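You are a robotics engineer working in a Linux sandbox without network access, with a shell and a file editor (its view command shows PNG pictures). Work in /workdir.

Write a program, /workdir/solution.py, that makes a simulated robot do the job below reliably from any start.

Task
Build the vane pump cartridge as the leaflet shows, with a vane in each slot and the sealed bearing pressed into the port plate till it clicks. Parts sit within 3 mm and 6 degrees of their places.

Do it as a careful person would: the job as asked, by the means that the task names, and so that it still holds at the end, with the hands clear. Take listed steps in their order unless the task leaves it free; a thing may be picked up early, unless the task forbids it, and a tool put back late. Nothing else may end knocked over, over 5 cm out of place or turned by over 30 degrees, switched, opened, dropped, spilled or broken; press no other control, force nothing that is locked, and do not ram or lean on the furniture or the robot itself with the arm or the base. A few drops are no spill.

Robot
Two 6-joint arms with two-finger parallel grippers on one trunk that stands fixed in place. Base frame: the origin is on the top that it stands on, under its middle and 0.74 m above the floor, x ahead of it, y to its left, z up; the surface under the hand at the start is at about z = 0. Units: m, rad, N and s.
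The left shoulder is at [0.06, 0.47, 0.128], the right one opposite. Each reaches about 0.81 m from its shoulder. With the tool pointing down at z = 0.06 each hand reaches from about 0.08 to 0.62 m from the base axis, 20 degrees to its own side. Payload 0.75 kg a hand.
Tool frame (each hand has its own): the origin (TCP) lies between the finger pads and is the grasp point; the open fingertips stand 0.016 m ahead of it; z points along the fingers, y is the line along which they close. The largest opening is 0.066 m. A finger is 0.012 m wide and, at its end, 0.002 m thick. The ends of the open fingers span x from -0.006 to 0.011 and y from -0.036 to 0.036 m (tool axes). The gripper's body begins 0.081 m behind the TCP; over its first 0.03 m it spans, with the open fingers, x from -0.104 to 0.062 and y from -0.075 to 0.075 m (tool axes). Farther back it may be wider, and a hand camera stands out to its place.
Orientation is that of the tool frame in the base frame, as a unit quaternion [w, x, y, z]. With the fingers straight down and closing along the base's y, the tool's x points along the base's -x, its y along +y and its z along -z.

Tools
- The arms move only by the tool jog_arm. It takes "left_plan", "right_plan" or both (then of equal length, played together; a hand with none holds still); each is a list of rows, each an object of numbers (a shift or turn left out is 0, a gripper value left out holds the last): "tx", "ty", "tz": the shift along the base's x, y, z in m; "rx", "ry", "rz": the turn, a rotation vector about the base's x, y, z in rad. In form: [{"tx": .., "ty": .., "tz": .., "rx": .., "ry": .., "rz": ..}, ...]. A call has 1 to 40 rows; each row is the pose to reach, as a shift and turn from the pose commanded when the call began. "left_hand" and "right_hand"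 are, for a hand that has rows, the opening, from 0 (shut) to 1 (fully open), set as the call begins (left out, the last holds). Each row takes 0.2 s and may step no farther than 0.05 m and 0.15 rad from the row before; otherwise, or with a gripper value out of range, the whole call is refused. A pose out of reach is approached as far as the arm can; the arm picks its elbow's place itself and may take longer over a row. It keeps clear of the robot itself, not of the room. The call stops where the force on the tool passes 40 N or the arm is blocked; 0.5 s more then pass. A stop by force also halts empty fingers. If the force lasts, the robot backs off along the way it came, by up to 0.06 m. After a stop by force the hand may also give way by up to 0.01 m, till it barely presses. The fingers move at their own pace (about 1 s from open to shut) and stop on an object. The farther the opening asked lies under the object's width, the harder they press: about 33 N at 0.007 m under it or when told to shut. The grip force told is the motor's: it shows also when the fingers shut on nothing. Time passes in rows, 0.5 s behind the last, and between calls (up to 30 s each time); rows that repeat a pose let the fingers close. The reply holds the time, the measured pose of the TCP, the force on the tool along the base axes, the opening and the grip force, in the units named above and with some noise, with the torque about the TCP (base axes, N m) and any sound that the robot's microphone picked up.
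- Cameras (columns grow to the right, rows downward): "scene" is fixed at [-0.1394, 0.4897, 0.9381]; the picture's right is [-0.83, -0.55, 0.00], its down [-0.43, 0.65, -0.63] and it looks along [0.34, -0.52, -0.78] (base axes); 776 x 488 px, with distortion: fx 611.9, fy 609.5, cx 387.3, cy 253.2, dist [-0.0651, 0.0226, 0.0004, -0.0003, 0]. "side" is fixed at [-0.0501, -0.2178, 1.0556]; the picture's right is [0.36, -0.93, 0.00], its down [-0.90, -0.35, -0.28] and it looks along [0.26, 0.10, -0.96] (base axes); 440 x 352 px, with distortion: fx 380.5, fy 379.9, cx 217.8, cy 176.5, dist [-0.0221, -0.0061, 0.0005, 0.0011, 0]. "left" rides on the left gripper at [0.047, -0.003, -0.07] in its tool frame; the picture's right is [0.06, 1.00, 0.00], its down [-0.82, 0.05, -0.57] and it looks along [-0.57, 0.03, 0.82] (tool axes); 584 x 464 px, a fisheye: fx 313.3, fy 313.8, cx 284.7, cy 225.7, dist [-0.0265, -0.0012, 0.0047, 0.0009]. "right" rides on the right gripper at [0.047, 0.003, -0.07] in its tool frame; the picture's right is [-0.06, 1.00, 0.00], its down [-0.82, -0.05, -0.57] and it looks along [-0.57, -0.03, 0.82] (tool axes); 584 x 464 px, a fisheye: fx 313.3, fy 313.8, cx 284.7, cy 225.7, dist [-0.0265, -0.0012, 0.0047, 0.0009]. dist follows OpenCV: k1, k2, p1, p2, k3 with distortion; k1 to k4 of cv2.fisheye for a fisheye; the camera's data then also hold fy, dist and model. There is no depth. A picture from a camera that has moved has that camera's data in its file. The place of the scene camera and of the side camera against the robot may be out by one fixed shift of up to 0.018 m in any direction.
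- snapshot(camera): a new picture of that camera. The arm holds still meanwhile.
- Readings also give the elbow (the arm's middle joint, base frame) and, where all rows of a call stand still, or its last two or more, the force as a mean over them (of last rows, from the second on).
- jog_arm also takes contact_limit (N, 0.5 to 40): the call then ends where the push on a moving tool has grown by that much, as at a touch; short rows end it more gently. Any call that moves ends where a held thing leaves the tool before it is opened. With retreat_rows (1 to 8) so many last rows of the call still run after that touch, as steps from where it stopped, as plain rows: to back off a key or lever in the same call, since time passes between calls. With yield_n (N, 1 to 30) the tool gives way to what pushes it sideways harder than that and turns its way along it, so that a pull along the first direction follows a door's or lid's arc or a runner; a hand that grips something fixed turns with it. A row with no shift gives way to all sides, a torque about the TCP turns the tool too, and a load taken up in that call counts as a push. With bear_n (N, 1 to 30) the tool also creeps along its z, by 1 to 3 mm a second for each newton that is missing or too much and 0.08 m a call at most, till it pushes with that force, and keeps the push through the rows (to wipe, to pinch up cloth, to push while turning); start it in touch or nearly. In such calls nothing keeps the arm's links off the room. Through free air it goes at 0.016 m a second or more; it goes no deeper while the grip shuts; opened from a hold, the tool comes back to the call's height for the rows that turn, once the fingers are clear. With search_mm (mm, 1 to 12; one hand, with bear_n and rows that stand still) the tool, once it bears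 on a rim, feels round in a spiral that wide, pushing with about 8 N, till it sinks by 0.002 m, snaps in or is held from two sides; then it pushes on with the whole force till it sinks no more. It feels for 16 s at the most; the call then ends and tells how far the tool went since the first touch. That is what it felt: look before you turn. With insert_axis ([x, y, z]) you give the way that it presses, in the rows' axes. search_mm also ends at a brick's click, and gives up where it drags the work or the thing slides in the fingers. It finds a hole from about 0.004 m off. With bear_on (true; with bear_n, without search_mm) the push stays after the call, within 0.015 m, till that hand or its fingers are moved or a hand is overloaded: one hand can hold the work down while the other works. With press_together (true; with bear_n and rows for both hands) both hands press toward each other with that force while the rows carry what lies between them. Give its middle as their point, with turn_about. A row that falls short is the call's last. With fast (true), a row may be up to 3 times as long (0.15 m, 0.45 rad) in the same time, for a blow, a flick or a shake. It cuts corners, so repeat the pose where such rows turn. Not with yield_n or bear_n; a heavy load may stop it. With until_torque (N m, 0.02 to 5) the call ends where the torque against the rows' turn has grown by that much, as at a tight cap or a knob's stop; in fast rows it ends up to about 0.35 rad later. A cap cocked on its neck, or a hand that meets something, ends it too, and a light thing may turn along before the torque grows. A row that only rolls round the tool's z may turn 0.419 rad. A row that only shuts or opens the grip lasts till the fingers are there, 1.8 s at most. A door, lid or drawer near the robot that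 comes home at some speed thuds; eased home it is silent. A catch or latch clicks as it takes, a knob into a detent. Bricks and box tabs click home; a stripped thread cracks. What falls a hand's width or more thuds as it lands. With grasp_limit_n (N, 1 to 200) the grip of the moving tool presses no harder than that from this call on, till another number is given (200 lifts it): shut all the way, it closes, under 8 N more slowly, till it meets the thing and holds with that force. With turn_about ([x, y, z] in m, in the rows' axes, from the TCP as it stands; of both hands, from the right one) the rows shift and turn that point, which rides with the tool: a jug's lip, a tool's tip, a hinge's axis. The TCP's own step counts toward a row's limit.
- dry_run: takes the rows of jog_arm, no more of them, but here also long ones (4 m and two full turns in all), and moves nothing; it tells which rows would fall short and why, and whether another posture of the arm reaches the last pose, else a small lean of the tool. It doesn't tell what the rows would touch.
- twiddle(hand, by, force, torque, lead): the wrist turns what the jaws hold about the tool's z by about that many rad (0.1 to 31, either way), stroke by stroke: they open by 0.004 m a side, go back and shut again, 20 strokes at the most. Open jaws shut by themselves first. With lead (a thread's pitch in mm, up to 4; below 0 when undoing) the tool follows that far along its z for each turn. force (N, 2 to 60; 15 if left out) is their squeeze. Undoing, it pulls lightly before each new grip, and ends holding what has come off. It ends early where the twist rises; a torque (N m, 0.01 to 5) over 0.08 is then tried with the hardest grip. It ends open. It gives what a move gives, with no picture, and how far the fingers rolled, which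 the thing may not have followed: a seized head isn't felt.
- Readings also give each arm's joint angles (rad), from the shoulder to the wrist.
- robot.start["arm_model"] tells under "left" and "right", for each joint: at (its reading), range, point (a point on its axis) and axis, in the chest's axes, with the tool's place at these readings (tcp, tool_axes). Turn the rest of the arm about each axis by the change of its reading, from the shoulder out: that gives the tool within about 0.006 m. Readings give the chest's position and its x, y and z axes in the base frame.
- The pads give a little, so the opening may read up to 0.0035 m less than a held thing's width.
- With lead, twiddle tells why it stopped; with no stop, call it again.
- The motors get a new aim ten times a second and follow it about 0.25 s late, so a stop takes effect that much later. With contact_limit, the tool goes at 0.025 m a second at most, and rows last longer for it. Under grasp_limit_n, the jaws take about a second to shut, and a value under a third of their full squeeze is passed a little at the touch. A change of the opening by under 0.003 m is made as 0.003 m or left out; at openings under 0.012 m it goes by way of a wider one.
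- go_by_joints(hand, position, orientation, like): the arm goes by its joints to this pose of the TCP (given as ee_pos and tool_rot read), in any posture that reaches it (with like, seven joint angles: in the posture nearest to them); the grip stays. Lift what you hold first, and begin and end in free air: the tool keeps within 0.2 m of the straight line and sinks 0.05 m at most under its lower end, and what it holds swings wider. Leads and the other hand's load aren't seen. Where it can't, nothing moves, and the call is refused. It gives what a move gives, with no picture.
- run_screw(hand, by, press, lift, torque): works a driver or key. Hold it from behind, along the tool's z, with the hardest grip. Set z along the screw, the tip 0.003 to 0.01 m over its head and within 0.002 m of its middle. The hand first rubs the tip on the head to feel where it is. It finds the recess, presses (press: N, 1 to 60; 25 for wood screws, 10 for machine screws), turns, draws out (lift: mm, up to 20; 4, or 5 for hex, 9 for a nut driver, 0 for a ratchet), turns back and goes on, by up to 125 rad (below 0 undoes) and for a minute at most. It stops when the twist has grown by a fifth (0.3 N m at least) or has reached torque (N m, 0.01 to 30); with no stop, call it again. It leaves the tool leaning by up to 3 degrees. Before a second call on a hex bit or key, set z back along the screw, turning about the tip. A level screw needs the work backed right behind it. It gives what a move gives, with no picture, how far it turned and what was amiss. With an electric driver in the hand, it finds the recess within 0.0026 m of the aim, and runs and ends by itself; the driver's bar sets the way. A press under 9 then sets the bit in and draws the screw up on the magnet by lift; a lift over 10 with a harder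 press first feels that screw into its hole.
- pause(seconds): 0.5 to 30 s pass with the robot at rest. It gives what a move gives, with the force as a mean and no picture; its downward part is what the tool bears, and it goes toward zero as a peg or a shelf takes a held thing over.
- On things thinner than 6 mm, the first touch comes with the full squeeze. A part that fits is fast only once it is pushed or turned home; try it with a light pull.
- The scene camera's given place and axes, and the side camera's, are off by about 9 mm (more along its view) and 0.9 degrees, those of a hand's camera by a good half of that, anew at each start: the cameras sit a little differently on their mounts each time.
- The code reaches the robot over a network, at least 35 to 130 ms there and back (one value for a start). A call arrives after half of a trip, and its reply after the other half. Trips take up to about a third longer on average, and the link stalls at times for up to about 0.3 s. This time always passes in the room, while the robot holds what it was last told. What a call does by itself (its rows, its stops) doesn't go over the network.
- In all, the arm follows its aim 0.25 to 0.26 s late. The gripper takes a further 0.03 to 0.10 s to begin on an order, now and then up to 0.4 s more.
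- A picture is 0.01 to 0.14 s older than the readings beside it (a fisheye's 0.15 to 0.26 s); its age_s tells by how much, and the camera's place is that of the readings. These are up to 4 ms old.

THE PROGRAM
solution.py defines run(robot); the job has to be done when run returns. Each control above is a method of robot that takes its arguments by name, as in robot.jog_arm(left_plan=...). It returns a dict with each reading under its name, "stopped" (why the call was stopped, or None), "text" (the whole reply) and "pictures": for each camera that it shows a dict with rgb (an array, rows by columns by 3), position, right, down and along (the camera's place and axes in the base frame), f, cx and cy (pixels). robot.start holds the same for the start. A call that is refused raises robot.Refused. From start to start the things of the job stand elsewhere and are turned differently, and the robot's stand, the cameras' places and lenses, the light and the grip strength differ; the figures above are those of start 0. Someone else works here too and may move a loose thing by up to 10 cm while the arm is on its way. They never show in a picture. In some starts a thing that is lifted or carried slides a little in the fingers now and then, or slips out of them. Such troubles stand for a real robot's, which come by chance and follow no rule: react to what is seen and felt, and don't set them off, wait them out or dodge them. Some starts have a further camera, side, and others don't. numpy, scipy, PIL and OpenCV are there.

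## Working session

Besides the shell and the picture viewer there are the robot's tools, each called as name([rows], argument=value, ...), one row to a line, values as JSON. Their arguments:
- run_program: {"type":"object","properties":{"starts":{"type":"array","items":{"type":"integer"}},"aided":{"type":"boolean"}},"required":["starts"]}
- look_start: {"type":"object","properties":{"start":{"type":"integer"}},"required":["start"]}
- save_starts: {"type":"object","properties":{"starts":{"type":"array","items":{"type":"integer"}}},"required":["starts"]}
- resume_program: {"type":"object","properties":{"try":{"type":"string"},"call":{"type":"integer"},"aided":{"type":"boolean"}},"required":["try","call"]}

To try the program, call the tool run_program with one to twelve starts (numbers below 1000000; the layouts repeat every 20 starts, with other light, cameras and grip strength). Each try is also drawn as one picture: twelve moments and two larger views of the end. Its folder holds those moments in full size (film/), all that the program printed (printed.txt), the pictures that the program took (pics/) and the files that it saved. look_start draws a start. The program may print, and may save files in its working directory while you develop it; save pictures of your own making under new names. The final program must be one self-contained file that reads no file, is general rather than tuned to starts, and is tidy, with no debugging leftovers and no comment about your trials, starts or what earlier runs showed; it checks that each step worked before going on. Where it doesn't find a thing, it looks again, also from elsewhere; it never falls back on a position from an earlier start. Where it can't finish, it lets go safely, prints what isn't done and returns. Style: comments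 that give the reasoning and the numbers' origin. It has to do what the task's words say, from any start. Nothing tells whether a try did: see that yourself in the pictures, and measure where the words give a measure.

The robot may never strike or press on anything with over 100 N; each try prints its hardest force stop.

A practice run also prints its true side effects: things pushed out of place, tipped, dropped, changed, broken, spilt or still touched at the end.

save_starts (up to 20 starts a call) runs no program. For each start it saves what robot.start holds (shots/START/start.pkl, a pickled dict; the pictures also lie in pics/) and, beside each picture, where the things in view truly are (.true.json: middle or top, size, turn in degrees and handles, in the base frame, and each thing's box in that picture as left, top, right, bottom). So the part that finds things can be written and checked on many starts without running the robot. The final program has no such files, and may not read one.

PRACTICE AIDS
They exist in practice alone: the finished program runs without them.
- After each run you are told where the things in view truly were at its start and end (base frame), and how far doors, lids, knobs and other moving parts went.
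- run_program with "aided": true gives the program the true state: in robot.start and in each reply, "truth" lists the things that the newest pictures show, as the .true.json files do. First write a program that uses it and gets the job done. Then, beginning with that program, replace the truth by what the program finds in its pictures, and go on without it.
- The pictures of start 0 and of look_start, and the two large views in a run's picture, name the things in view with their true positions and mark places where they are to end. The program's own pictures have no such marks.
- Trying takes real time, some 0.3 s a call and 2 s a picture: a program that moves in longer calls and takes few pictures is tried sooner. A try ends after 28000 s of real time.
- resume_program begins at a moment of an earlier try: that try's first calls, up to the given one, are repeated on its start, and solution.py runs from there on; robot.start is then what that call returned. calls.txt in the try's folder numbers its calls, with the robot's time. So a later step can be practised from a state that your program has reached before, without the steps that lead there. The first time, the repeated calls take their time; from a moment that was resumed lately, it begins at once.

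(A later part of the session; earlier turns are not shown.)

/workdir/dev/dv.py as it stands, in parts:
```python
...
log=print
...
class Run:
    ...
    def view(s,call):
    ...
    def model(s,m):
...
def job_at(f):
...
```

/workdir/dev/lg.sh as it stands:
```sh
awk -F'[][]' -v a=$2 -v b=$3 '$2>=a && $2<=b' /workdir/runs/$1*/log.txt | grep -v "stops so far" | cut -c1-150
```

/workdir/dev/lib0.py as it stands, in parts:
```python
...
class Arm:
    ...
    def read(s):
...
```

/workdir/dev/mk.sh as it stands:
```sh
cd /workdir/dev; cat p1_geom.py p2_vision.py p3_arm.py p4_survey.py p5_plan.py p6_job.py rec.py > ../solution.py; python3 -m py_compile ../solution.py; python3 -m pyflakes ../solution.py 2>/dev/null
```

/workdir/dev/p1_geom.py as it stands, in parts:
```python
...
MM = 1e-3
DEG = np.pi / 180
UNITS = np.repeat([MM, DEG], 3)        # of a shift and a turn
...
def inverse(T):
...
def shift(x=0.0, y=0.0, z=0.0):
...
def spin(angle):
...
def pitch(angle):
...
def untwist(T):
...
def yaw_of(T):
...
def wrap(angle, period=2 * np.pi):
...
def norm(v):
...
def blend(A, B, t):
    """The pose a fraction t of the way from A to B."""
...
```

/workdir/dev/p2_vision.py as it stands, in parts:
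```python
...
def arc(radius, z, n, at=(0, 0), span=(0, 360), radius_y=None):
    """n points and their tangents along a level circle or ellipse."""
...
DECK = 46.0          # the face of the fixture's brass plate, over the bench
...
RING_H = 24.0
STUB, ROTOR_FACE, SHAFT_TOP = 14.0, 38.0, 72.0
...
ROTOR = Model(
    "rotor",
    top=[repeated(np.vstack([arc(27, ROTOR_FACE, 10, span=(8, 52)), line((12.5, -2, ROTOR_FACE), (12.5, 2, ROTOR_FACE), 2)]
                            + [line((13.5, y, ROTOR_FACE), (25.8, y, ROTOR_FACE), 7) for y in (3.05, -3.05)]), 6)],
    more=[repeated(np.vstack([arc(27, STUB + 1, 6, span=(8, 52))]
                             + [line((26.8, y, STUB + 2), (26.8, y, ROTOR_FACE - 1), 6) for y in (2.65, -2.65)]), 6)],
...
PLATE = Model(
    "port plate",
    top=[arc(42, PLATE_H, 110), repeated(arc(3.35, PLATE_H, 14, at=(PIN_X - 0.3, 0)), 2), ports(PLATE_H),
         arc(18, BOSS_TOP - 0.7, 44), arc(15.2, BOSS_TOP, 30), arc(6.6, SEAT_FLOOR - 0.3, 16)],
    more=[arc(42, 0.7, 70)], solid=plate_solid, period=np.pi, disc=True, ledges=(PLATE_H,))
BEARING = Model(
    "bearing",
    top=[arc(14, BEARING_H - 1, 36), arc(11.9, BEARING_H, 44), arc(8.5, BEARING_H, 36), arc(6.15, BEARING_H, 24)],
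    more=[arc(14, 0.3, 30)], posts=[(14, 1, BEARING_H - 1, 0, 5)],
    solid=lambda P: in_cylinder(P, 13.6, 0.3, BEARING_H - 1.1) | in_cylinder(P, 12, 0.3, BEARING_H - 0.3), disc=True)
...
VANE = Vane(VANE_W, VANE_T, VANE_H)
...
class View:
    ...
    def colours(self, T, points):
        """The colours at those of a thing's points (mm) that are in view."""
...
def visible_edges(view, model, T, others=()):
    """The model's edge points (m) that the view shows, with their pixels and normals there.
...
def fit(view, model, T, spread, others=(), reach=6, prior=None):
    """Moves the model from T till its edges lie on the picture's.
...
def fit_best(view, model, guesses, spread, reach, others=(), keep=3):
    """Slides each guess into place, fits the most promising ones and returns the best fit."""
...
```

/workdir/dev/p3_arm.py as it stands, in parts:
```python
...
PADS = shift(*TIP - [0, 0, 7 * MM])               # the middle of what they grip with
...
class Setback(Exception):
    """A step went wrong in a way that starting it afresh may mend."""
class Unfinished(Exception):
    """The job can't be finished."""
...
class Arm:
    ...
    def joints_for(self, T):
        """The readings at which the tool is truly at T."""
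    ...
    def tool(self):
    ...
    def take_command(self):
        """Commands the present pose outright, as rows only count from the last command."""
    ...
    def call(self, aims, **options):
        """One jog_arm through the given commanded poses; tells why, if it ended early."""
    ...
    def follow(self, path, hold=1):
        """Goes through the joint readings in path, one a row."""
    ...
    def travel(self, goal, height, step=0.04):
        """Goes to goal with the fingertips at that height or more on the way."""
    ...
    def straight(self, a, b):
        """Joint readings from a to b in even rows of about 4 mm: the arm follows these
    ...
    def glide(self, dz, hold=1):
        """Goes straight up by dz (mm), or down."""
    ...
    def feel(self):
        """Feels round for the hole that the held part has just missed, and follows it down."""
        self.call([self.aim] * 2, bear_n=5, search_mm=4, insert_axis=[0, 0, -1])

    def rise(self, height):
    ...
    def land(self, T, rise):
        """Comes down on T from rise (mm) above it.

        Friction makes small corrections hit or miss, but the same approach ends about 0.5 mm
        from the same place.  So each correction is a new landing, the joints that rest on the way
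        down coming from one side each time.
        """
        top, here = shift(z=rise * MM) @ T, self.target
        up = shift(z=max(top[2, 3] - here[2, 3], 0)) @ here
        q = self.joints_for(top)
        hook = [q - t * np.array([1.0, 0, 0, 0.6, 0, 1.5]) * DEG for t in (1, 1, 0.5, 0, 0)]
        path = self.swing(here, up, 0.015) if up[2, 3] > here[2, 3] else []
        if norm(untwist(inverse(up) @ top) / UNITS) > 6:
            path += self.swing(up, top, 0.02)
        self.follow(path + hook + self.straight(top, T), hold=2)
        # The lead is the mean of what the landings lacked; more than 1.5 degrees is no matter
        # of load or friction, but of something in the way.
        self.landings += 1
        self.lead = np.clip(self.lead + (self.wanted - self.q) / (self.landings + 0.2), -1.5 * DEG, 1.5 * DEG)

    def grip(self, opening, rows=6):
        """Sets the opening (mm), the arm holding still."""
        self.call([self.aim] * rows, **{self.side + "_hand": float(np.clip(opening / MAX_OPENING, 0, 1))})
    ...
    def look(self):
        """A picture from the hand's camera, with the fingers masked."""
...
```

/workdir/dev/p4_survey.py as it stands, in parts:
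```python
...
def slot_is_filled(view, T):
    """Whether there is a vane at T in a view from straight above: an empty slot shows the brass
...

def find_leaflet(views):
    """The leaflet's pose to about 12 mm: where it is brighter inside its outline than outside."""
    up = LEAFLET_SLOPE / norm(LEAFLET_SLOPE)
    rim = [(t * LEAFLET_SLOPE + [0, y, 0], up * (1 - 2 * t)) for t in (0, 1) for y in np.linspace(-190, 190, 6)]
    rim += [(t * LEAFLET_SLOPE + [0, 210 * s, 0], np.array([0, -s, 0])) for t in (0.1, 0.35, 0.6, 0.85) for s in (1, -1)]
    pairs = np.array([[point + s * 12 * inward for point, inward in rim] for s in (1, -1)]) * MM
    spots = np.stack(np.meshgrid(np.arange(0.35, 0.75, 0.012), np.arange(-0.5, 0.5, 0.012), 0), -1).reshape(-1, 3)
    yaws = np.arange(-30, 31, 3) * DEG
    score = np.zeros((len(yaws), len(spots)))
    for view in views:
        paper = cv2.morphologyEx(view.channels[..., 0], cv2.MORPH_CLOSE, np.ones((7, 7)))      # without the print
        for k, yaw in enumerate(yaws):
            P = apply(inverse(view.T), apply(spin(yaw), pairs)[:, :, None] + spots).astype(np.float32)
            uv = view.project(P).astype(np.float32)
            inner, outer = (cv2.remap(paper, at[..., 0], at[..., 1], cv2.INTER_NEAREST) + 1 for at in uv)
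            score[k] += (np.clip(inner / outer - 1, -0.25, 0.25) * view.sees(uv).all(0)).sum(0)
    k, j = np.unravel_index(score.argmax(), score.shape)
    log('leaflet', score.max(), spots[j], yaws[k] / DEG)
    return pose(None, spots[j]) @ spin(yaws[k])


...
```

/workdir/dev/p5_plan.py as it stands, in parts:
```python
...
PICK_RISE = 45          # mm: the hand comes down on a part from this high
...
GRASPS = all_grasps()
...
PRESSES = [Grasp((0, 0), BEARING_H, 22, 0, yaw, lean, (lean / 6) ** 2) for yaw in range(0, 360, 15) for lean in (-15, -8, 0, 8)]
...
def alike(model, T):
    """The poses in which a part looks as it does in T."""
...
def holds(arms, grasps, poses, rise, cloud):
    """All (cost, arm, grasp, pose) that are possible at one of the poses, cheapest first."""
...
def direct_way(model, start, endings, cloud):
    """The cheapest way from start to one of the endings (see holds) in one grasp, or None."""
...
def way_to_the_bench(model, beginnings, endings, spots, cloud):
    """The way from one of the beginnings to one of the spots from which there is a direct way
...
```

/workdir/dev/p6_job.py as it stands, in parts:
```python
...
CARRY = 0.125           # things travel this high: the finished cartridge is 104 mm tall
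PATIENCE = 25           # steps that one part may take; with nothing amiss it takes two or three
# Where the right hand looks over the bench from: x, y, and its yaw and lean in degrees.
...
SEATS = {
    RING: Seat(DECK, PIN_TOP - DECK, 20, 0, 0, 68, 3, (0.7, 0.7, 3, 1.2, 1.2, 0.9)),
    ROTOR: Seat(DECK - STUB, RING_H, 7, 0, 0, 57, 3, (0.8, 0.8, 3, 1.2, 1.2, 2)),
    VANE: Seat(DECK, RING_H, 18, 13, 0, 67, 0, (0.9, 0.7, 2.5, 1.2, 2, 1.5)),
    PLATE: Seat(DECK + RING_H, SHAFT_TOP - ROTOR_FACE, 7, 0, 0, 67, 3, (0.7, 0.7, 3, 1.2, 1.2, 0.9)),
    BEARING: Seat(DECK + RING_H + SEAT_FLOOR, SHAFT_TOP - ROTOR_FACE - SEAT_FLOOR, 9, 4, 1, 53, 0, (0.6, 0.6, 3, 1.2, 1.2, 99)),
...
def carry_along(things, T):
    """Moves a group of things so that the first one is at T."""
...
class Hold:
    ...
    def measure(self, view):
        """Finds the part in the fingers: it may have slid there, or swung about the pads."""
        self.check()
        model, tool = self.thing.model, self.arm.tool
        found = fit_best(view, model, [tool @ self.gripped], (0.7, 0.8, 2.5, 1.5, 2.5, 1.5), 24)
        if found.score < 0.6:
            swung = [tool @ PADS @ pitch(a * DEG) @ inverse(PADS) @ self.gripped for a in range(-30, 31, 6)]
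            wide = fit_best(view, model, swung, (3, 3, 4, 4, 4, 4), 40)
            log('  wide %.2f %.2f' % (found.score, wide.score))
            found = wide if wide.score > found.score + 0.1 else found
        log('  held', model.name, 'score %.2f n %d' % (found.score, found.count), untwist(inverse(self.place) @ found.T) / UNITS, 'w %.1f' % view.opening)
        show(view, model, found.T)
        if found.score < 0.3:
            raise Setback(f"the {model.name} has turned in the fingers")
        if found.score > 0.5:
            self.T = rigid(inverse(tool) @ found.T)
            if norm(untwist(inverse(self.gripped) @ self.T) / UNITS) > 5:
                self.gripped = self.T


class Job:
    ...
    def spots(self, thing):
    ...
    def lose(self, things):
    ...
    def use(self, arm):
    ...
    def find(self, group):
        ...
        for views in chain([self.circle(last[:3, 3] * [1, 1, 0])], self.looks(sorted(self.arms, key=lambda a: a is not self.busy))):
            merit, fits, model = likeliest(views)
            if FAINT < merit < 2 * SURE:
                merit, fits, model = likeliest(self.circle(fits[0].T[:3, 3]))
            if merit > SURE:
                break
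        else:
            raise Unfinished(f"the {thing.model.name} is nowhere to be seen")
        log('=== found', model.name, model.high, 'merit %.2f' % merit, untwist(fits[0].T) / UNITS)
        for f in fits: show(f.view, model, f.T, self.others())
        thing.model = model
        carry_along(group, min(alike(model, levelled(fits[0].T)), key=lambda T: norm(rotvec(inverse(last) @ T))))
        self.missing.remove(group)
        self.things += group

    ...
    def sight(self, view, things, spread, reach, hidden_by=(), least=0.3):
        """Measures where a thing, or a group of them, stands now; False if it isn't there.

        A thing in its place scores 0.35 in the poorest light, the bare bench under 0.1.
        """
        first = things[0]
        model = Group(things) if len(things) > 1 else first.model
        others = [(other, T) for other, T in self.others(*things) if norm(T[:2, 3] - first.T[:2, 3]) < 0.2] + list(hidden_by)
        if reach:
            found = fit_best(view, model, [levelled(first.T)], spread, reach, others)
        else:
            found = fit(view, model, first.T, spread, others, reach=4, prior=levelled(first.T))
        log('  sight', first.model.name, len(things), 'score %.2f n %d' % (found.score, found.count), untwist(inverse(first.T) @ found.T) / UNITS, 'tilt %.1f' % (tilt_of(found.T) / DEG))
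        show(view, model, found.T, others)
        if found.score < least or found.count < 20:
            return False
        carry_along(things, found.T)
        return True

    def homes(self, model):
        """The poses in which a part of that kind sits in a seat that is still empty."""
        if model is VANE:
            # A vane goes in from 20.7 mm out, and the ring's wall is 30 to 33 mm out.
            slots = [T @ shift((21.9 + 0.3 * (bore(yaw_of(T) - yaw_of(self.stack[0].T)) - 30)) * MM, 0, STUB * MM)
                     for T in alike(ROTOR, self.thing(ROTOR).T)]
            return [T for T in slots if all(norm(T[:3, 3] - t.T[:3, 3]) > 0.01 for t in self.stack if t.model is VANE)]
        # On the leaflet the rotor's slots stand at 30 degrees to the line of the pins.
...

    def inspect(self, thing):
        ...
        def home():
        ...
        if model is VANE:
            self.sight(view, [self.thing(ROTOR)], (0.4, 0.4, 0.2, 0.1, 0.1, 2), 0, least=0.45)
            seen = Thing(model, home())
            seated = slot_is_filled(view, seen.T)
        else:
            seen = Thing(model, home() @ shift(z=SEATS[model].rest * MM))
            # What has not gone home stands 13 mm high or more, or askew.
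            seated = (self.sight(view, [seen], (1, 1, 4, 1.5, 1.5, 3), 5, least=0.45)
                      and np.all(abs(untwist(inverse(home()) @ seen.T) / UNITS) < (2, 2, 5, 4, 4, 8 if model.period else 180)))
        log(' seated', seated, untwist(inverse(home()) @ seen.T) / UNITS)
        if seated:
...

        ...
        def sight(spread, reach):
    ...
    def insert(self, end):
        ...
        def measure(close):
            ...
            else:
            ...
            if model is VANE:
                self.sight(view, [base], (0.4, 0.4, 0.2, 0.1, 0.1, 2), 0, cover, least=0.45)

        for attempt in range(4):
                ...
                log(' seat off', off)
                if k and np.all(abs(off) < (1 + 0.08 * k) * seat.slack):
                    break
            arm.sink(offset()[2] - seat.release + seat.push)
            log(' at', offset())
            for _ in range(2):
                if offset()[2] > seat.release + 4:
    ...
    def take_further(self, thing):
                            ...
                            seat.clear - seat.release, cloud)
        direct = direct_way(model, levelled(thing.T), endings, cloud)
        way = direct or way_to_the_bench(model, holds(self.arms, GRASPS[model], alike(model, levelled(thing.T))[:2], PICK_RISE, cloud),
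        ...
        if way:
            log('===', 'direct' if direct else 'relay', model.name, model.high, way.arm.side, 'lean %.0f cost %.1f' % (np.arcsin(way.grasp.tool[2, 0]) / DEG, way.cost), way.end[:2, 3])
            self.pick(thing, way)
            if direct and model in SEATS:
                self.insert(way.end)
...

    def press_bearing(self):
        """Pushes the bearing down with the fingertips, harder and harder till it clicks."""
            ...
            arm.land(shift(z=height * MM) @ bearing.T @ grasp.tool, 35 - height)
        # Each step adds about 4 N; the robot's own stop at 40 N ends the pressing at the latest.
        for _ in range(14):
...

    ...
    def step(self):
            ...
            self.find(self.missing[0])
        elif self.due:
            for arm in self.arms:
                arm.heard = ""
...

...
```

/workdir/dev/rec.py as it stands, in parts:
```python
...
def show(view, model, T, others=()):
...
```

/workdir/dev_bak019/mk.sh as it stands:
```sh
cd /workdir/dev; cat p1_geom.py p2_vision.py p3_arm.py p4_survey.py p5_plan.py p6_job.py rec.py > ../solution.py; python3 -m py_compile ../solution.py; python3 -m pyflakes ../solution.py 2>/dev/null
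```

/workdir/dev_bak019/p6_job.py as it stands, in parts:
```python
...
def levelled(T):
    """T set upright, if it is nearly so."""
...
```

```bash
cd /workdir/dev; python3 - <<'E'
def sub(f,a,b):
    s=open(f).read(); assert s.count(a)==1,(f,a,s.count(a)); open(f,'w').write(s.replace(a,b))
sub('p3_arm.py','''        self.call([self.aim] * 2, bear_n=5, search_mm=4, insert_axis=[0, 0, -1])
''','''        if not self.call([self.aim] * 2, bear_n=5, search_mm=4, insert_axis=[0, 0, -1]):
            self.take_command()         # the search has moved the command, by an unknown amount
''')
sub('p3_arm.py','''        self.follow(path + hook + self.straight(top, T), hold=2)
        # The lead is the mean of what the landings lacked; more than 1.5 degrees is no matter
        # of load or friction, but of something in the way.
        self.landings += 1
''','''        self.follow(path + hook + self.straight(top, T), hold=2)
        log('  land', self.landings, (self.tool - T)[:3, 3] / MM)
        if norm((self.tool - T)[:3, 3]) > 0.012:
            self.take_command()
            raise Setback("something is in the hand's way")
        # The lead is the mean of what the landings lacked; load and friction make up to 1.5 degrees.
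        self.landings += 1
''')
sub('p4_survey.py','''def find_leaflet(views):''','''def faces_are_clear(view, fixture, rotor):
    """Whether, seen from straight above, nothing lies on the ring and the rotor or leans out of a
    slot.  Within 1.5 mm a vane's edge changes the brightness nearly fourfold, a reflection on
    the steel less than twofold."""
    paths = ([(fixture, arc(36.5, DECK + RING_H, 190, span=(a + 15, a + 165))) for a in (0, 180)]
             + [(rotor, arc(22, ROTOR_FACE, 24, span=(a + 14, a + 46))) for a in range(0, 360, 60)]
             + [(rotor, arc(10.3, ROTOR_FACE, 130))])
    greys = [np.log(view.colours(T, path).mean(1) + 15) for T, path in paths]
    log('   faces', np.array([abs(grey[3:] - grey[:-3]).max(initial=0) for grey in greys]))
    return all(abs(grey[3:] - grey[:-3]).max(initial=0) < np.log(2.2) for grey in greys)


def find_leaflet(views):''')
s=open('p6_job.py').read()
a=s.index("        found = fit_best(view, model, [tool @ self.gripped]"); b=s.index("        log('  held'")
s=s[:a]+'''        expected = tool @ self.gripped
        if len(visible_edges(view, model, expected)[0]) < 25:       # the fingers hide it
            return
        found = fit_best(view, model, [expected], (0.7, 0.8, 2.5, 1.5, 2.5, 1.5), 24)
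        if found.score < 0.55:
            swung = [tool @ PADS @ pitch(a * DEG) @ inverse(PADS) @ self.gripped for a in range(-30, 31, 6)]
            wide = fit_best(view, model, swung, (1.5, 1.5, 4, 4, 4, 4), 24)
            log('  wide %.2f %.2f' % (found.score, wide.score))
            found = wide if wide.score > found.score + 0.2 else found
'''+s[b:]
open('p6_job.py','w').write(s)
sub('p6_job.py','''            seated = slot_is_filled(view, seen.T)
''','''            seated = slot_is_filled(view, seen.T) and faces_are_clear(view, self.stack[0].T, self.thing(ROTOR).T)
''')
sub('p6_job.py','''            # What has not gone home stands 13 mm high or more, or askew.
            seated = (self.sight(view, [seen], (1, 1, 4, 1.5, 1.5, 3), 5, least=0.45)
                      and np.all(abs(untwist(inverse(home()) @ seen.T) / UNITS) < (2, 2, 5, 4, 4, 8 if model.period else 180)))
''','''            # From above, chamfers make a part look about 2 mm lower than it is.
            seated = (self.sight(view, [seen], (1, 1, 4, 1.5, 1.5, 3), 5, least=0.45)
                      and np.all(abs(untwist(shift(z=2 * MM) @ inverse(home()) @ seen.T) / UNITS)
                                 < (2, 2, 4, 4, 4, 8 if model.period else 180)))
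''')
sub('p6_job.py','''                if k and np.all(abs(off) < (1 + 0.08 * k) * seat.slack):
                    break
''','''                if k and np.all(abs(off) < (1 + 0.08 * k) * seat.slack):
                    break
            if np.any(abs(off) > 3 * seat.slack):
                raise Setback(f"the {model.name} can't be lined up with its seat")
''')
s=open('p6_job.py').read()
a=s.index("        direct = direct_way(model, levelled(thing.T), endings, cloud)"); b=s.index("        if way:\n            log('===")
s=s[:a]+'''        way = direct = direct_way(model, levelled(thing.T), endings, cloud)
        if not direct or direct.cost > 2 * DETOUR:
            beginnings = holds(self.arms, GRASPS[model], alike(model, levelled(thing.T))[:2], PICK_RISE, cloud)
            relay = way_to_the_bench(model, beginnings, endings, self.spots(thing), cloud)
            log('  costs', direct and direct.cost, relay and relay.cost)
            if relay and (not direct or relay.cost + DETOUR < direct.cost):
                way = relay
'''+s[b:]
s=s.replace("log('===', 'direct' if direct else 'relay'","log('===', 'direct' if way is direct else 'relay'").replace("            if direct and model in SEATS:","            if way is direct and model in SEATS:")
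s=s.replace('''PATIENCE = 25  ''','''DETOUR = 3              # the cost (see strain) of setting a part down and taking it afresh
PATIENCE = 20  ''')
a=s.index("    def press_bearing(self):"); b=s.index("        # Each step adds about 4 N")
s=s[:a]+'''    def reach_for(self, thing, grasps, above):
        """Brings the open fingers to that height (mm) over a grasp of a seated part."""
        ways = holds(self.arms, grasps, [thing.T], 35, self.cloud(thing))
        if not ways:
            raise Unfinished(f"no hand reaches the {thing.model.name}")
        _, arm, grasp, _ = ways[0]
        self.use(arm)
        arm.grip(grasp.opening)
        arm.travel(shift(z=0.035) @ thing.T @ grasp.tool, CARRY)
        for k in range(7):
            self.sight(arm.look(), self.stack, (2, 2, 2, 0.5, 0.5, 1), 10, least=0.4)
            off = untwist(inverse(shift(z=above * MM) @ thing.T @ grasp.tool) @ arm.tool) / UNITS
            log(' reach off', off)
            if k > 1 and np.all(abs(off[:2]) < (1 + 0.1 * k) * np.array([1.0, 0.7])):
                break
            height = above if k else 13
            arm.land(shift(z=height * MM) @ thing.T @ grasp.tool, 35 - height)
        return arm, grasp

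    @property
    def rotor_turn(self):
        """How far the rotor has turned from where the leaflet shows it."""
        return wrap(yaw_of(inverse(self.homes(ROTOR)[0]) @ self.thing(ROTOR).T), ROTOR.period)

    def square_rotor(self):
        """Turns the rotor back by its shaft, as feeling for a slot may have turned it."""
        log('=== square %.1f' % (self.rotor_turn / DEG))
        rotor = self.thing(ROTOR)
        arm, grasp = self.reach_for(rotor, GRASPS[ROTOR], 0)
        arm.grip(0, rows=7)
        back = rotor.T @ spin(-self.rotor_turn) @ inverse(rotor.T)
        arm.follow([arm.joints_for(blend(arm.target, back @ arm.target, t)) for t in (0.5, 1)], hold=2)
        arm.grip(grasp.opening)
        carry_along(self.stack[2:], back @ rotor.T)
        self.lose([self.stack.pop()])               # so that it is all looked at again
        arm.glide(32, hold=0)

    def press_bearing(self):
        """Pushes the bearing down with the fingertips, harder and harder till it clicks."""
        bearing = self.thing(BEARING)
        arm, grasp = self.reach_for(bearing, PRESSES, 4)
'''+s[b:]
s=s.replace('''        elif self.due:
            for arm in self.arms:''','''        elif self.due is PLATE and abs(self.rotor_turn) > 3.5 * DEG:
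            self.square_rotor()
        elif self.due:
            for arm in self.arms:''')
open('p6_job.py','w').write(s)
E
sh mk.sh; cat > t41.py <<'E'
from dv import *
import re
for d in ('021_start22','021_start24','021_start26'):
    for f in sorted(glob.glob(f'/workdir/runs/{d}/state_*.pkl'),key=lambda f:int(f.split('_')[-1][:-4])):
        job=job_at(f)
        if job.due is not VANE or job.missing: continue
        thing=sorted([t for t in job.things if t.model is VANE and t not in job.stack],key=lambda t:t in job.racked)[0]
        cloud=job.cloud(thing); seat=SEATS[VANE]; t0=time.time()
        endings=holds(job.arms,GRASPS[VANE],[shift(z=seat.release*MM)@T for T in job.homes(VANE)],seat.clear-seat.release,cloud)
        direct=direct_way(VANE,levelled(thing.T),endings,cloud)
        b=holds(job.arms,GRASPS[VANE],alike(VANE,levelled(thing.T))[:2],PICK_RISE,cloud)
        relay=way_to_the_bench(VANE,b,endings,job.spots(thing),cloud)
        L=lambda w: w and '%s %.0f cost %.1f'%(w.arm.side,np.arcsin(w.grasp.tool[2,0])/DEG,w.cost)
        print(d,f.split('_')[-1],L(direct),'|',L(relay),'best ending %.1f'%endings[0][0],'%.1fs'%(time.time()-t0))
E
python3 t41.py
```

```text
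021_start22 141.pkl right -20 cost 2.1 | right -10 cost 3.7 best ending 2.1 0.2s
021_start22 167.pkl right -15 cost 2.2 | right -10 cost 3.5 best ending 1.9 0.3s
021_start22 196.pkl right 10 cost 12.5 | right -10 cost 3.7 best ending 2.0 0.3s
021_start22 228.pkl right 15 cost 12.9 | right -10 cost 3.7 best ending 2.1 0.3s
021_start22 322.pkl left -25 cost 2.7 | left -25 cost 4.3 best ending 1.9 0.2s
021_start22 363.pkl right -25 cost 5.2 | right -10 cost 3.6 best ending 2.0 0.3s
021_start22 394.pkl right 20 cost 17.5 | right -10 cost 3.6 best ending 2.0 0.2s
021_start24 107.pkl right -20 cost 2.1 | right -10 cost 3.5 best ending 2.0 0.3s
021_start24 134.pkl right -15 cost 2.3 | right -10 cost 3.3 best ending 1.9 0.2s
021_start24 159.pkl right 10 cost 13.1 | right -10 cost 3.5 best ending 2.0 0.2s
021_start24 190.pkl right -30 cost 11.9 | right -10 cost 3.3 best ending 1.9 0.2s
021_start24 219.pkl right 15 cost 13.0 | right -10 cost 3.4 best ending 1.9 0.2s
021_start24 248.pkl left -35 cost 9.2 | right -10 cost 3.3 best ending 1.9 0.2s
021_start26 110.pkl right -20 cost 2.1 | right -10 cost 3.5 best ending 2.0 0.3s
021_start26 141.pkl right -15 cost 2.3 | right -10 cost 3.4 best ending 1.9 0.2s
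021_start26 170.pkl right -25 cost 8.4 | right -10 cost 3.4 best ending 2.0 0.2s
021_start26 195.pkl left -25 cost 4.7 | right -10 cost 3.4 best ending 1.9 0.2s
021_start26 227.pkl left -15 cost 2.8 | right -10 cost 3.8 best ending 2.3 0.2s
021_start26 257.pkl left -10 cost 2.3 | left -10 cost 3.7 best ending 2.3 0.2s
```

```bash
cd /workdir/dev; python3 - <<'E'
def sub(f,a,b):
    s=open(f).read(); assert s.count(a)==1,(f,a,s.count(a)); open(f,'w').write(s.replace(a,b))
sub('p6_job.py','''        if reach:
            found = fit_best(view, model, [levelled(first.T)], spread, reach, others)
        else:
            found = fit(view, model, first.T, spread, others, reach=4, prior=levelled(first.T))
''','''        found = fit_best(view, model, [levelled(first.T)], spread, reach, others)
''')
sub('p6_job.py','''    def homes(self, model):''','''    def sight_rotor(self, view, hidden_by=()):
        """Measures how the seated rotor, which is free to turn, stands now."""
        turning = self.stack[2:]
        T, others = levelled(turning[0].T), self.others(turning[0]) + list(hidden_by)
        fits = [fit(view, ROTOR, T @ spin(a * DEG), (0.4, 0.4, 0.2, 0.1, 0.1, 2), others, reach=4) for a in (0, -6, 6)]
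        # A wider turn has to show on a good part of the rotor.
        found = max(fits, key=lambda f: f.score - (0.05 + 15 / (f.count + 1)) * (f is not fits[0]))
        log('  rotor', ['%.2f' % f.score for f in fits], 'n %d' % found.count, untwist(inverse(turning[0].T) @ found.T) / UNITS)
        show(view, ROTOR, found.T, others)
        if found.score > 0.45 and found.count >= 20:
            carry_along(turning, found.T)

    def homes(self, model):''')
sub('p6_job.py','''            self.sight(view, [self.thing(ROTOR)], (0.4, 0.4, 0.2, 0.1, 0.1, 2), 0, least=0.45)
''','''            self.sight_rotor(view)
''')
sub('p6_job.py','''                self.sight(view, [base], (0.4, 0.4, 0.2, 0.1, 0.1, 2), 0, cover, least=0.45)
''','''                self.sight_rotor(view, cover)
''')
E
sh mk.sh
```

```text
(no output)
```

run_program(starts=[22,24,28,30,32,33,34,35])

```text
start 22: the program ran to its end; ended at 959 s after 430 calls; force stops 0; side effects: none; picture: runs/022_start22/film.png
truly, at the start (base frame, m): cam ring middle [0.446, 0.18, 0.012], turned 104.0 degrees; slotted rotor middle [0.348, 0.325, 0.033], turned 54.0 degrees; carbon vane middle [0.242, -0.094, 0.016], turned 8.0 degrees; carbon vane middle [0.246, -0.126, 0.016], turned 8.0 degrees; carbon vane middle [0.25, -0.158, 0.016], turned 8.0 degrees; carbon vane middle [0.255, -0.189, 0.016], turned 8.0 degrees; carbon vane middle [0.259, -0.221, 0.016], turned 8.0 degrees; carbon vane middle [0.263, -0.253, 0.016], turned 8.0 degrees; port plate middle [0.262, 0.212, 0.01], turned 97.0 degrees; sealed bearing middle [0.141, 0.066, 0.005], turned -15.0 degrees; vane rack middle [0.253, -0.173, 0.006], turned -82.0 degrees; rotor block middle [0.271, 0.324, 0.008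], turned -93.0 degrees; leaflet middle [0.627, 0.139, 0.133], turned -92.0 degrees
truly, at the end (base frame, m): cam ring middle [0.285, 0.05, 0.058], turned 90.0 degrees; slotted rotor middle [0.285, 0.05, 0.068], turned 88.0 degrees; carbon vane middle [0.267, 0.061, 0.058], turned -31.0 degrees; port plate middle [0.285, 0.05, 0.08], turned 90.0 degrees; sealed bearing middle [0.285, 0.05, 0.09], turned -59.0 degrees; rotor block middle [0.271, 0.324, 0.008], turned -93.0 degrees; vane rack middle [0.251, -0.178, 0.006], turned -82.0 degrees
Done: all parts are seen in their seats, and the bearing has clicked home.

start 24: the program ran to its end; ended at 1006 s after 440 calls; force stops 0; side effects: none; picture: runs/022_start24/film.png
truly, at the start (base frame, m): cam ring middle [0.4, 0.196, 0.012], turned -69.0 degrees; slotted rotor middle [0.176, 0.246, 0.036], turned 110.0 degrees; carbon vane middle [0.297, -0.124, 0.016], turned -12.0 degrees; carbon vane middle [0.29, -0.155, 0.016], turned -12.0 degrees; carbon vane middle [0.283, -0.187, 0.016], turned -12.0 degrees; carbon vane middle [0.276, -0.218, 0.016], turned -12.0 degrees; carbon vane middle [0.27, -0.249, 0.016], turned -12.0 degrees; carbon vane middle [0.263, -0.281, 0.016], turned -12.0 degrees; port plate middle [0.396, -0.104, 0.01], turned 53.0 degrees; sealed bearing middle [0.398, 0.054, 0.005], turned 66.0 degrees; vane rack middle [0.28, -0.202, 0.006], turned -102.0 degrees; leaflet middle [0.589, -0.055, 0.133], turned -89.0 degrees; rotor block middle [0.32, 0.335, 0.008], turned -90.0 degrees
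truly, at the end (base frame, m): cam ring middle [0.285, 0.05, 0.058], turned -90.0 degrees; slotted rotor middle [0.285, 0.05, 0.068], turned 89.0 degrees; carbon vane middle [0.303, 0.039, 0.058], turned 149.0 degrees; carbon vane middle [0.285, 0.074, 0.058], turned -91.0 degrees; carbon vane middle [0.303, 0.06, 0.058], turned -151.0 degrees; carbon vane middle [0.267, 0.061, 0.058], turned -31.0 degrees; carbon vane middle [0.267, 0.04, 0.058], turned 29.0 degrees; carbon vane middle [0.285, 0.029, 0.058], turned 89.0 degrees; port plate middle [0.285, 0.05, 0.08], turned 90.0 degrees; sealed bearing middle [0.285, 0.05, 0.09], turned 10.0 degrees; rotor block middle [0.32, 0.335, 0.008], turned -90.0 degrees; vane rack middle [0.275, -0.204, 0.006], turned -102.0 degrees
Done: all parts are seen in their seats, and the bearing has clicked home.

start 28: the program ran to its end; ended at 1055 s after 461 calls; force stops 0; side effects: none; picture: runs/022_start28/film.png
truly, at the start (base frame, m): cam ring middle [0.321, 0.216, 0.012], turned -126.0 degrees; slotted rotor middle [0.384, 0.08, 0.033], turned 44.0 degrees; carbon vane middle [0.282, -0.135, 0.016], turned 0.0 degrees; carbon vane middle [0.282, -0.167, 0.016], turned 0.0 degrees; carbon vane middle [0.282, -0.199, 0.016], turned 0.0 degrees; carbon vane middle [0.282, -0.231, 0.016], turned 0.0 degrees; carbon vane middle [0.281, -0.263, 0.016], turned 0.0 degrees; carbon vane middle [0.281, -0.295, 0.016], turned 0.0 degrees; port plate middle [0.397, -0.102, 0.01], turned 116.0 degrees; sealed bearing middle [0.152, -0.19, 0.005], turned -103.0 degrees; vane rack middle [0.282, -0.215, 0.006], turned -90.0 degrees; leaflet middle [0.595, 0.017, 0.133], turned -93.0 degrees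; rotor block middle [0.32, 0.335, 0.008], turned -90.0 degrees
truly, at the end (base frame, m): cam ring middle [0.285, 0.05, 0.058], turned 90.0 degrees; slotted rotor middle [0.285, 0.05, 0.068], turned -31.0 degrees; carbon vane middle [0.304, 0.039, 0.058], turned 149.0 degrees; carbon vane middle [0.267, 0.04, 0.058], turned 29.0 degrees; carbon vane middle [0.285, 0.026, 0.058], turned -91.0 degrees; port plate middle [0.285, 0.05, 0.08], turned 90.0 degrees; sealed bearing middle [0.285, 0.05, 0.09], turned -153.0 degrees; rotor block middle [0.32, 0.335, 0.008], turned -90.0 degrees; vane rack middle [0.279, -0.221, 0.006], turned -91.0 degrees
Done: all parts are seen in their seats, and the bearing has clicked home.

start 30: the program ran to its end; ended at 1008 s after 437 calls; force stops 0; side effects: none; picture: runs/022_start30/film.png
truly, at the start (base frame, m): cam ring middle [0.388, 0.205, 0.012], turned 62.0 degrees; slotted rotor middle [0.157, 0.076, 0.036], turned -25.0 degrees; carbon vane middle [0.236, -0.087, 0.016], turned -11.0 degrees; carbon vane middle [0.231, -0.118, 0.016], turned -11.0 degrees; carbon vane middle [0.225, -0.15, 0.016], turned -11.0 degrees; carbon vane middle [0.219, -0.181, 0.016], turned -11.0 degrees; carbon vane middle [0.213, -0.212, 0.016], turned -11.0 degrees; carbon vane middle [0.207, -0.244, 0.016], turned -11.0 degrees; port plate middle [0.107, -0.105, 0.01], turned -131.0 degrees; sealed bearing middle [0.273, -0.357, 0.005], turned 76.0 degrees; vane rack middle [0.222, -0.165, 0.006], turned -101.0 degrees; rotor block middle [0.32, 0.335, 0.008], turned -90.0 degrees; leaflet middle [0.649, -0.042, 0.133], turned -85.0 degrees
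truly, at the end (base frame, m): cam ring middle [0.285, 0.05, 0.058], turned 90.0 degrees; slotted rotor middle [0.285, 0.05, 0.068], turned 148.0 degrees; port plate middle [0.285, 0.05, 0.08], turned 90.0 degrees; sealed bearing middle [0.285, 0.05, 0.09], turned -102.0 degrees; rotor block middle [0.32, 0.335, 0.008], turned -90.0 degrees; vane rack middle [0.218, -0.17, 0.006], turned -101.0 degrees
Setback: the port plate is not where it was
Done: all parts are seen in their seats, and the bearing has clicked home.

start 32: the program ran to its end; ended at 974 s after 425 calls; force stops 0; side effects: none; picture: runs/022_start32/film.png
truly, at the start (base frame, m): cam ring middle [0.221, 0.312, 0.012], turned 158.0 degrees; slotted rotor middle [0.139, 0.098, 0.036], turned 123.0 degrees; carbon vane middle [0.359, -0.039, 0.016], turned -25.0 degrees; carbon vane middle [0.346, -0.068, 0.016], turned -25.0 degrees; carbon vane middle [0.332, -0.097, 0.016], turned -25.0 degrees; carbon vane middle [0.319, -0.126, 0.016], turned -25.0 degrees; carbon vane middle [0.305, -0.155, 0.016], turned -25.0 degrees; carbon vane middle [0.292, -0.184, 0.016], turned -25.0 degrees; port plate middle [0.42, 0.048, 0.01], turned -178.0 degrees; sealed bearing middle [0.211, -0.023, 0.005], turned 91.0 degrees; vane rack middle [0.326, -0.111, 0.006], turned -115.0 degrees; leaflet middle [0.617, 0.087, 0.133], turned -82.0 degrees; rotor block middle [0.32, 0.435, 0.008], turned -90.0 degrees
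truly, at the end (base frame, m): cam ring middle [0.285, 0.15, 0.058], turned 90.0 degrees; slotted rotor middle [0.285, 0.15, 0.068], turned 149.0 degrees; carbon vane middle [0.267, 0.161, 0.058], turned -30.0 degrees; port plate middle [0.285, 0.15, 0.08], turned -90.0 degrees; sealed bearing middle [0.285, 0.15, 0.09], turned 92.0 degrees; rotor block middle [0.32, 0.435, 0.008], turned -90.0 degrees; vane rack middle [0.324, -0.11, 0.006], turned -115.0 degrees
Done: all parts are seen in their seats, and the bearing has clicked home.

start 33: the program ran to its end; ended at 1000 s after 416 calls; force stops 0; side effects: none; picture: runs/022_start33/film.png
truly, at the start (base frame, m): cam ring middle [0.05, 0.214, 0.012], turned 153.0 degrees; slotted rotor middle [0.285, 0.34, 0.033], turned 176.0 degrees; carbon vane middle [0.073, -0.085, 0.016], turned 22.0 degrees; carbon vane middle [0.085, -0.115, 0.016], turned 22.0 degrees; carbon vane middle [0.097, -0.144, 0.016], turned 22.0 degrees; carbon vane middle [0.108, -0.174, 0.016], turned 22.0 degrees; carbon vane middle [0.12, -0.204, 0.016], turned 22.0 degrees; carbon vane middle [0.132, -0.233, 0.016], turned 22.0 degrees; port plate middle [0.377, 0.037, 0.01], turned -81.0 degrees; sealed bearing middle [0.35, -0.086, 0.005], turned 86.0 degrees; rotor block middle [0.305, 0.255, 0.008], turned -100.0 degrees; leaflet middle [0.622, 0.119, 0.133], turned -89.0 degrees; vane rack middle [0.102, -0.159, 0.006], turned -68.0 degrees
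truly, at the end (base frame, m): cam ring middle [0.235, 0.05, 0.058], turned -90.0 degrees; slotted rotor middle [0.235, 0.05, 0.068], turned -152.0 degrees; port plate middle [0.235, 0.05, 0.08], turned -90.0 degrees; sealed bearing middle [0.235, 0.05, 0.09], turned -96.0 degrees; rotor block middle [0.305, 0.255, 0.008], turned -100.0 degrees
Setback: the rotor is not where it was
Done: all parts are seen in their seats, and the bearing has clicked home.

start 34: the program ran to its end; ended at 862 s after 389 calls; force stops 0; side effects: none; picture: runs/022_start34/film.png
truly, at the start (base frame, m): cam ring middle [0.422, 0.156, 0.012], turned -159.0 degrees; slotted rotor middle [0.224, 0.258, 0.036], turned -172.0 degrees; carbon vane middle [0.108, -0.037, 0.016], turned 26.0 degrees; carbon vane middle [0.122, -0.066, 0.016], turned 26.0 degrees; carbon vane middle [0.136, -0.095, 0.016], turned 26.0 degrees; carbon vane middle [0.15, -0.124, 0.016], turned 26.0 degrees; carbon vane middle [0.164, -0.152, 0.016], turned 26.0 degrees; carbon vane middle [0.178, -0.181, 0.016], turned 26.0 degrees; port plate middle [0.385, -0.084, 0.01], turned -85.0 degrees; sealed bearing middle [0.289, -0.29, 0.005], turned 79.0 degrees; vane rack middle [0.143, -0.109, 0.006], turned -64.0 degrees; leaflet middle [0.63, 0.134, 0.133], turned -80.0 degrees; rotor block middle [0.32, 0.335, 0.008], turned -90.0 degrees
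truly, at the end (base frame, m): cam ring middle [0.285, 0.05, 0.058], turned 89.0 degrees; slotted rotor middle [0.285, 0.05, 0.068], turned -151.0 degrees; carbon vane middle [0.302, 0.04, 0.058], turned -31.0 degrees; carbon vane middle [0.303, 0.06, 0.058], turned 29.0 degrees; carbon vane middle [0.285, 0.07, 0.058], turned 89.0 degrees; carbon vane middle [0.267, 0.061, 0.058], turned -31.0 degrees; carbon vane middle [0.267, 0.04, 0.058], turned 29.0 degrees; carbon vane middle [0.285, 0.027, 0.058], turned 88.0 degrees; port plate middle [0.285, 0.05, 0.08], turned -90.0 degrees; sealed bearing middle [0.285, 0.05, 0.09], turned 58.0 degrees; rotor block middle [0.32, 0.335, 0.008], turned -90.0 degrees
Setback: the bearing is not where it was
Done: all parts are seen in their seats, and the bearing has clicked home.

start 35: the program ran to its end; ended at 913 s after 408 calls; force stops 0; side effects: none; picture: runs/022_start35/film.png
truly, at the start (base frame, m): cam ring middle [0.388, 0.197, 0.012], turned 82.0 degrees; slotted rotor middle [0.193, 0.256, 0.036], turned 121.0 degrees; carbon vane middle [0.184, -0.084, 0.016], turned 16.0 degrees; carbon vane middle [0.193, -0.115, 0.016], turned 16.0 degrees; carbon vane middle [0.201, -0.146, 0.016], turned 16.0 degrees; carbon vane middle [0.21, -0.177, 0.016], turned 16.0 degrees; carbon vane middle [0.219, -0.207, 0.016], turned 16.0 degrees; carbon vane middle [0.228, -0.238, 0.016], turned 16.0 degrees; port plate middle [0.379, -0.002, 0.01], turned -159.0 degrees; sealed bearing middle [0.325, -0.09, 0.005], turned 107.0 degrees; vane rack middle [0.206, -0.161, 0.006], turned -74.0 degrees; leaflet middle [0.601, 0.097, 0.133], turned -83.0 degrees; rotor block middle [0.27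, 0.385, 0.008], turned -90.0 degrees
truly, at the end (base frame, m): cam ring middle [0.235, 0.1, 0.058], turned -90.0 degrees; slotted rotor middle [0.235, 0.1, 0.068], turned 150.0 degrees; carbon vane middle [0.217, 0.11, 0.058], turned 150.0 degrees; port plate middle [0.235, 0.1, 0.08], turned -90.0 degrees; sealed bearing middle [0.235, 0.1, 0.09], turned -28.0 degrees; rotor block middle [0.27, 0.385, 0.008], turned -90.0 degrees; vane rack middle [0.201, -0.166, 0.006], turned -74.0 degrees
Done: all parts are seen in their seats, and the bearing has clicked home.
```

```bash
cd /workdir/runs; python3 ../dev/st.py 022 | cut -c1-190; for s in 022*; do echo "#### $s"; grep -E "felt|seated False|SETBACK|wide|square|found|NOTE" $s/log.txt | grep -v "snap\|first touch" | cut -c1-130; grep -c relay $s/log.txt; done; ls 005*/ | head -40
```

```text
== cam ring 41
 first sd [0.86 1.12 0.99 0.67 1.15 1.28] score p5 0.63
 later sd [0.73 0.43 0.46 0.29 1.31 0.88] score p5 0.71
    ('022_start33', 74, 0, 1, 0.63, 135, array([ 0.12,  0.88, -8.24,  0.19,  1.42, -0.69]))
    ('022_start33', 76, 0, 2, 0.7, 133, array([ 0.38, -1.27, -2.81, -0.14, -2.81,  0.77]))
    ('022_start34', 60, 0, 1, 0.78, 134, array([-0.05, -0.21, -6.73,  0.27, -1.22, -0.89]))
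== rotor 40
 first sd [0.36 0.5  1.34 1.06 1.38 1.33] score p5 0.52
 later sd [0.54 0.67 1.31 1.23 1.81 0.64] score p5 0.65
== vane 140
 first sd [0.51 1.24 0.65 0.73 1.22 0.54] score p5 0.96
 later sd [0.36 0.15 0.29 0.64 1.16 0.44] score p5 0.80
  lean -35 2 n [39.  39.5 40. ] score [0.99 0.99] [0.28 0.24 0.09 0.3  0.28 0.07]
  lean -30 4 n [41. 42. 42.] score [0.97 0.99] [0.44 0.09 0.22 0.38 0.3  0.2 ]
  lean -25 6 n [37. 38. 43.] score [0.98 0.99] [0.35 0.49 0.22 0.49 0.18 0.18]
  lean -20 16 n [37. 38. 40.] score [0.73 0.98] [0.28 0.36 0.44 0.37 0.78 0.42]
  lean -15 30 n [30.  36.5 43. ] score [0.75 0.98] [0.23 0.35 0.37 0.58 0.83 0.3 ]
  lean -10 74 n [29.  34.5 42. ] score [0.67 0.98] [0.37 0.52 0.29 0.57 0.96 0.37]
  lean -5 8 n [30. 34. 40.] score [0.82 0.95] [0.31 0.35 0.68 0.66 1.4  0.67]
    ('022_start24', 343, -5, 1, 0.93, 35, array([ 3.13,  0.07,  0.96, -1.95, -8.32,  0.85]))
    ('022_start34', 247, -10, 1, 0.8, 40, array([ 0.36,  4.78, -0.29, -1.5 ,  0.63,  1.62]))
== port plate 44
 first sd [0.48 0.74 0.41 0.65 0.67 0.4 ] score p5 0.68
 later sd [0.09 0.08 0.23 0.17 0.31 0.43] score p5 0.64
== bearing 42
 first sd [0.5  2.28 0.24 1.45 0.97 0.  ] score p5 0.75
 later sd [0.1  0.1  0.16 0.36 0.45 0.  ] score p5 0.83
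    ('022_start35', 375, 20, 0, 0.92, 138, array([ 0.49,  4.14, -0.01, -1.61, -0.43, -0.  ]))
at cam ring [ 1.69  1.82  1.83  1.92  1.99 16.44 29.66 30.48]
at rotor [0.54 1.3  1.3  1.3  1.31 1.78 1.84 2.07]
at vane [ 9.84 12.04 13.35 13.89 15.4 ]
at port plate [1.18 2.19 3.16 3.21 3.94 4.16 4.23 6.88 9.84]
at bearing [ 3.78  3.8   4.36  4.42  4.94  5.39  5.47 16.73]
seated cam ring [-3.71 -3.68 -3.26 -3.24 -3.14 -1.99 -0.51 -0.28] [0.56 0.37 3.71 1.42 0.99 1.76]
seated rotor [-0.82 -0.59 -0.51 -0.44 -0.27 -0.04  0.02  0.44] [0.62 0.7  0.82 1.84 1.43 1.61]
seated port plate [-2.05 -1.92 -1.31 -0.4  -0.25  0.49  0.76  0.98  1.41] [1.73 2.26 2.05 1.66 2.28 1.66]
seated bearing [-2.1  -1.36 -1.31 -1.27 -1.19 -0.98 -0.95 -0.87] [0.41 0.55 2.1  1.23 0.81 0.  ]
#### 022_start22
[67]  felt [-1.32  0.02 18.86  0.1   0.26  0.22]
[69]  felt [-0.91  0.16  2.    0.23  0.23  0.42]
4
#### 022_start24
[201]  felt [-0.97  0.73 13.02  1.44  2.34 -0.73]
[343]   wide 0.53 0.93
[351]  felt [ 3.33  0.26 12.28 -0.26 -0.23  0.67]
[385]  felt [-0.54 -1.19  0.36 -0.04 -1.49  0.41]
4
#### 022_start28
[77]  felt [-1.21 -0.49 -0.1   0.74 -0.32  0.01]
4
#### 022_start30
[68]  felt [-0.11 -0.31  0.2   2.38  1.19  0.48]
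[84]   wide 0.51 0.50
[330] === square -3.8
[350] === SETBACK the port plate is not where it was
[358] === found port plate [41.98 42.   19.  ] merit 1.40 [134.34 -51.86   0.32   0.35  -0.77 137.9 ]
3
#### 022_start32
[329]  felt [-1.4   0.33  4.22  0.44  0.2  -0.49]
[331]  felt [-2.03  0.26  4.09  0.45 -0.63  2.01]
[336]  seated False [ 0.36  2.26  0.76 -1.66  1.59  0.24]
[350] === found port plate [41.98 42.   19.  ] merit 1.30 [290.05 146.8   70.12  -0.75  -0.01 179.85]
[376]  felt [-0.08 -0.27  2.87 -0.89 -0.64 -0.03]
2
#### 022_start33
[57] === found rotor [26.8  26.98 38.  ] merit 0.57 [287.87 319.73   2.4  -30.08  16.31  53.85]
[97] === SETBACK the rotor is not where it was
[112] === found rotor [26.8  26.98 38.  ] merit 0.67 [287.13 319.7    2.98 -30.34  34.03 161.65]
1
#### 022_start34
[255]  felt [-1.26  6.2  10.68 -0.96  0.31  1.29]
[286] === square -6.1
[335] === SETBACK the bearing is not where it was
[343] === found bearing [13.95 14.   10.  ] merit 1.73 [ 203.05 -319.78   -5.92    1.05    0.15    0.  ]
[366]  felt [-0.01 -0.47  5.39  0.18 -0.28  0.1 ]
1
#### 022_start35
[94]   wide 0.54 0.58
[357]  felt [-1.24 -0.3   4.84 -1.53 -0.02 -1.05]
[359]  felt [-2.48  0.24  4.61 -0.97 -0.5  -3.31]
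3
cal_left0.pkl
cal_left0.png
cal_left1.pkl
cal_left1.png
cal_left2.pkl
cal_left2.png
cal_left3.pkl
cal_left3.png
cal_left4.pkl
cal_left4.png
cal_left5.pkl
cal_left5.png
cal_left6.pkl
cal_left6.png
cal_left7.pkl
cal_left7.png
cal_left8.pkl
cal_left8.png
cal_left9.pkl
cal_left9.png
cal_right0.pkl
cal_right0.png
cal_right1.pkl
cal_right1.png
cal_right2.pkl
cal_right2.png
cal_right3.pkl
cal_right3.png
cal_right4.pkl
cal_right4.png
cal_right5.pkl
cal_right5.png
cal_right6.pkl
cal_right6.png
cal_right7.pkl
cal_right7.png
cal_right8.pkl
cal_right8.png
cal_right9.pkl
cal_right9.png
```

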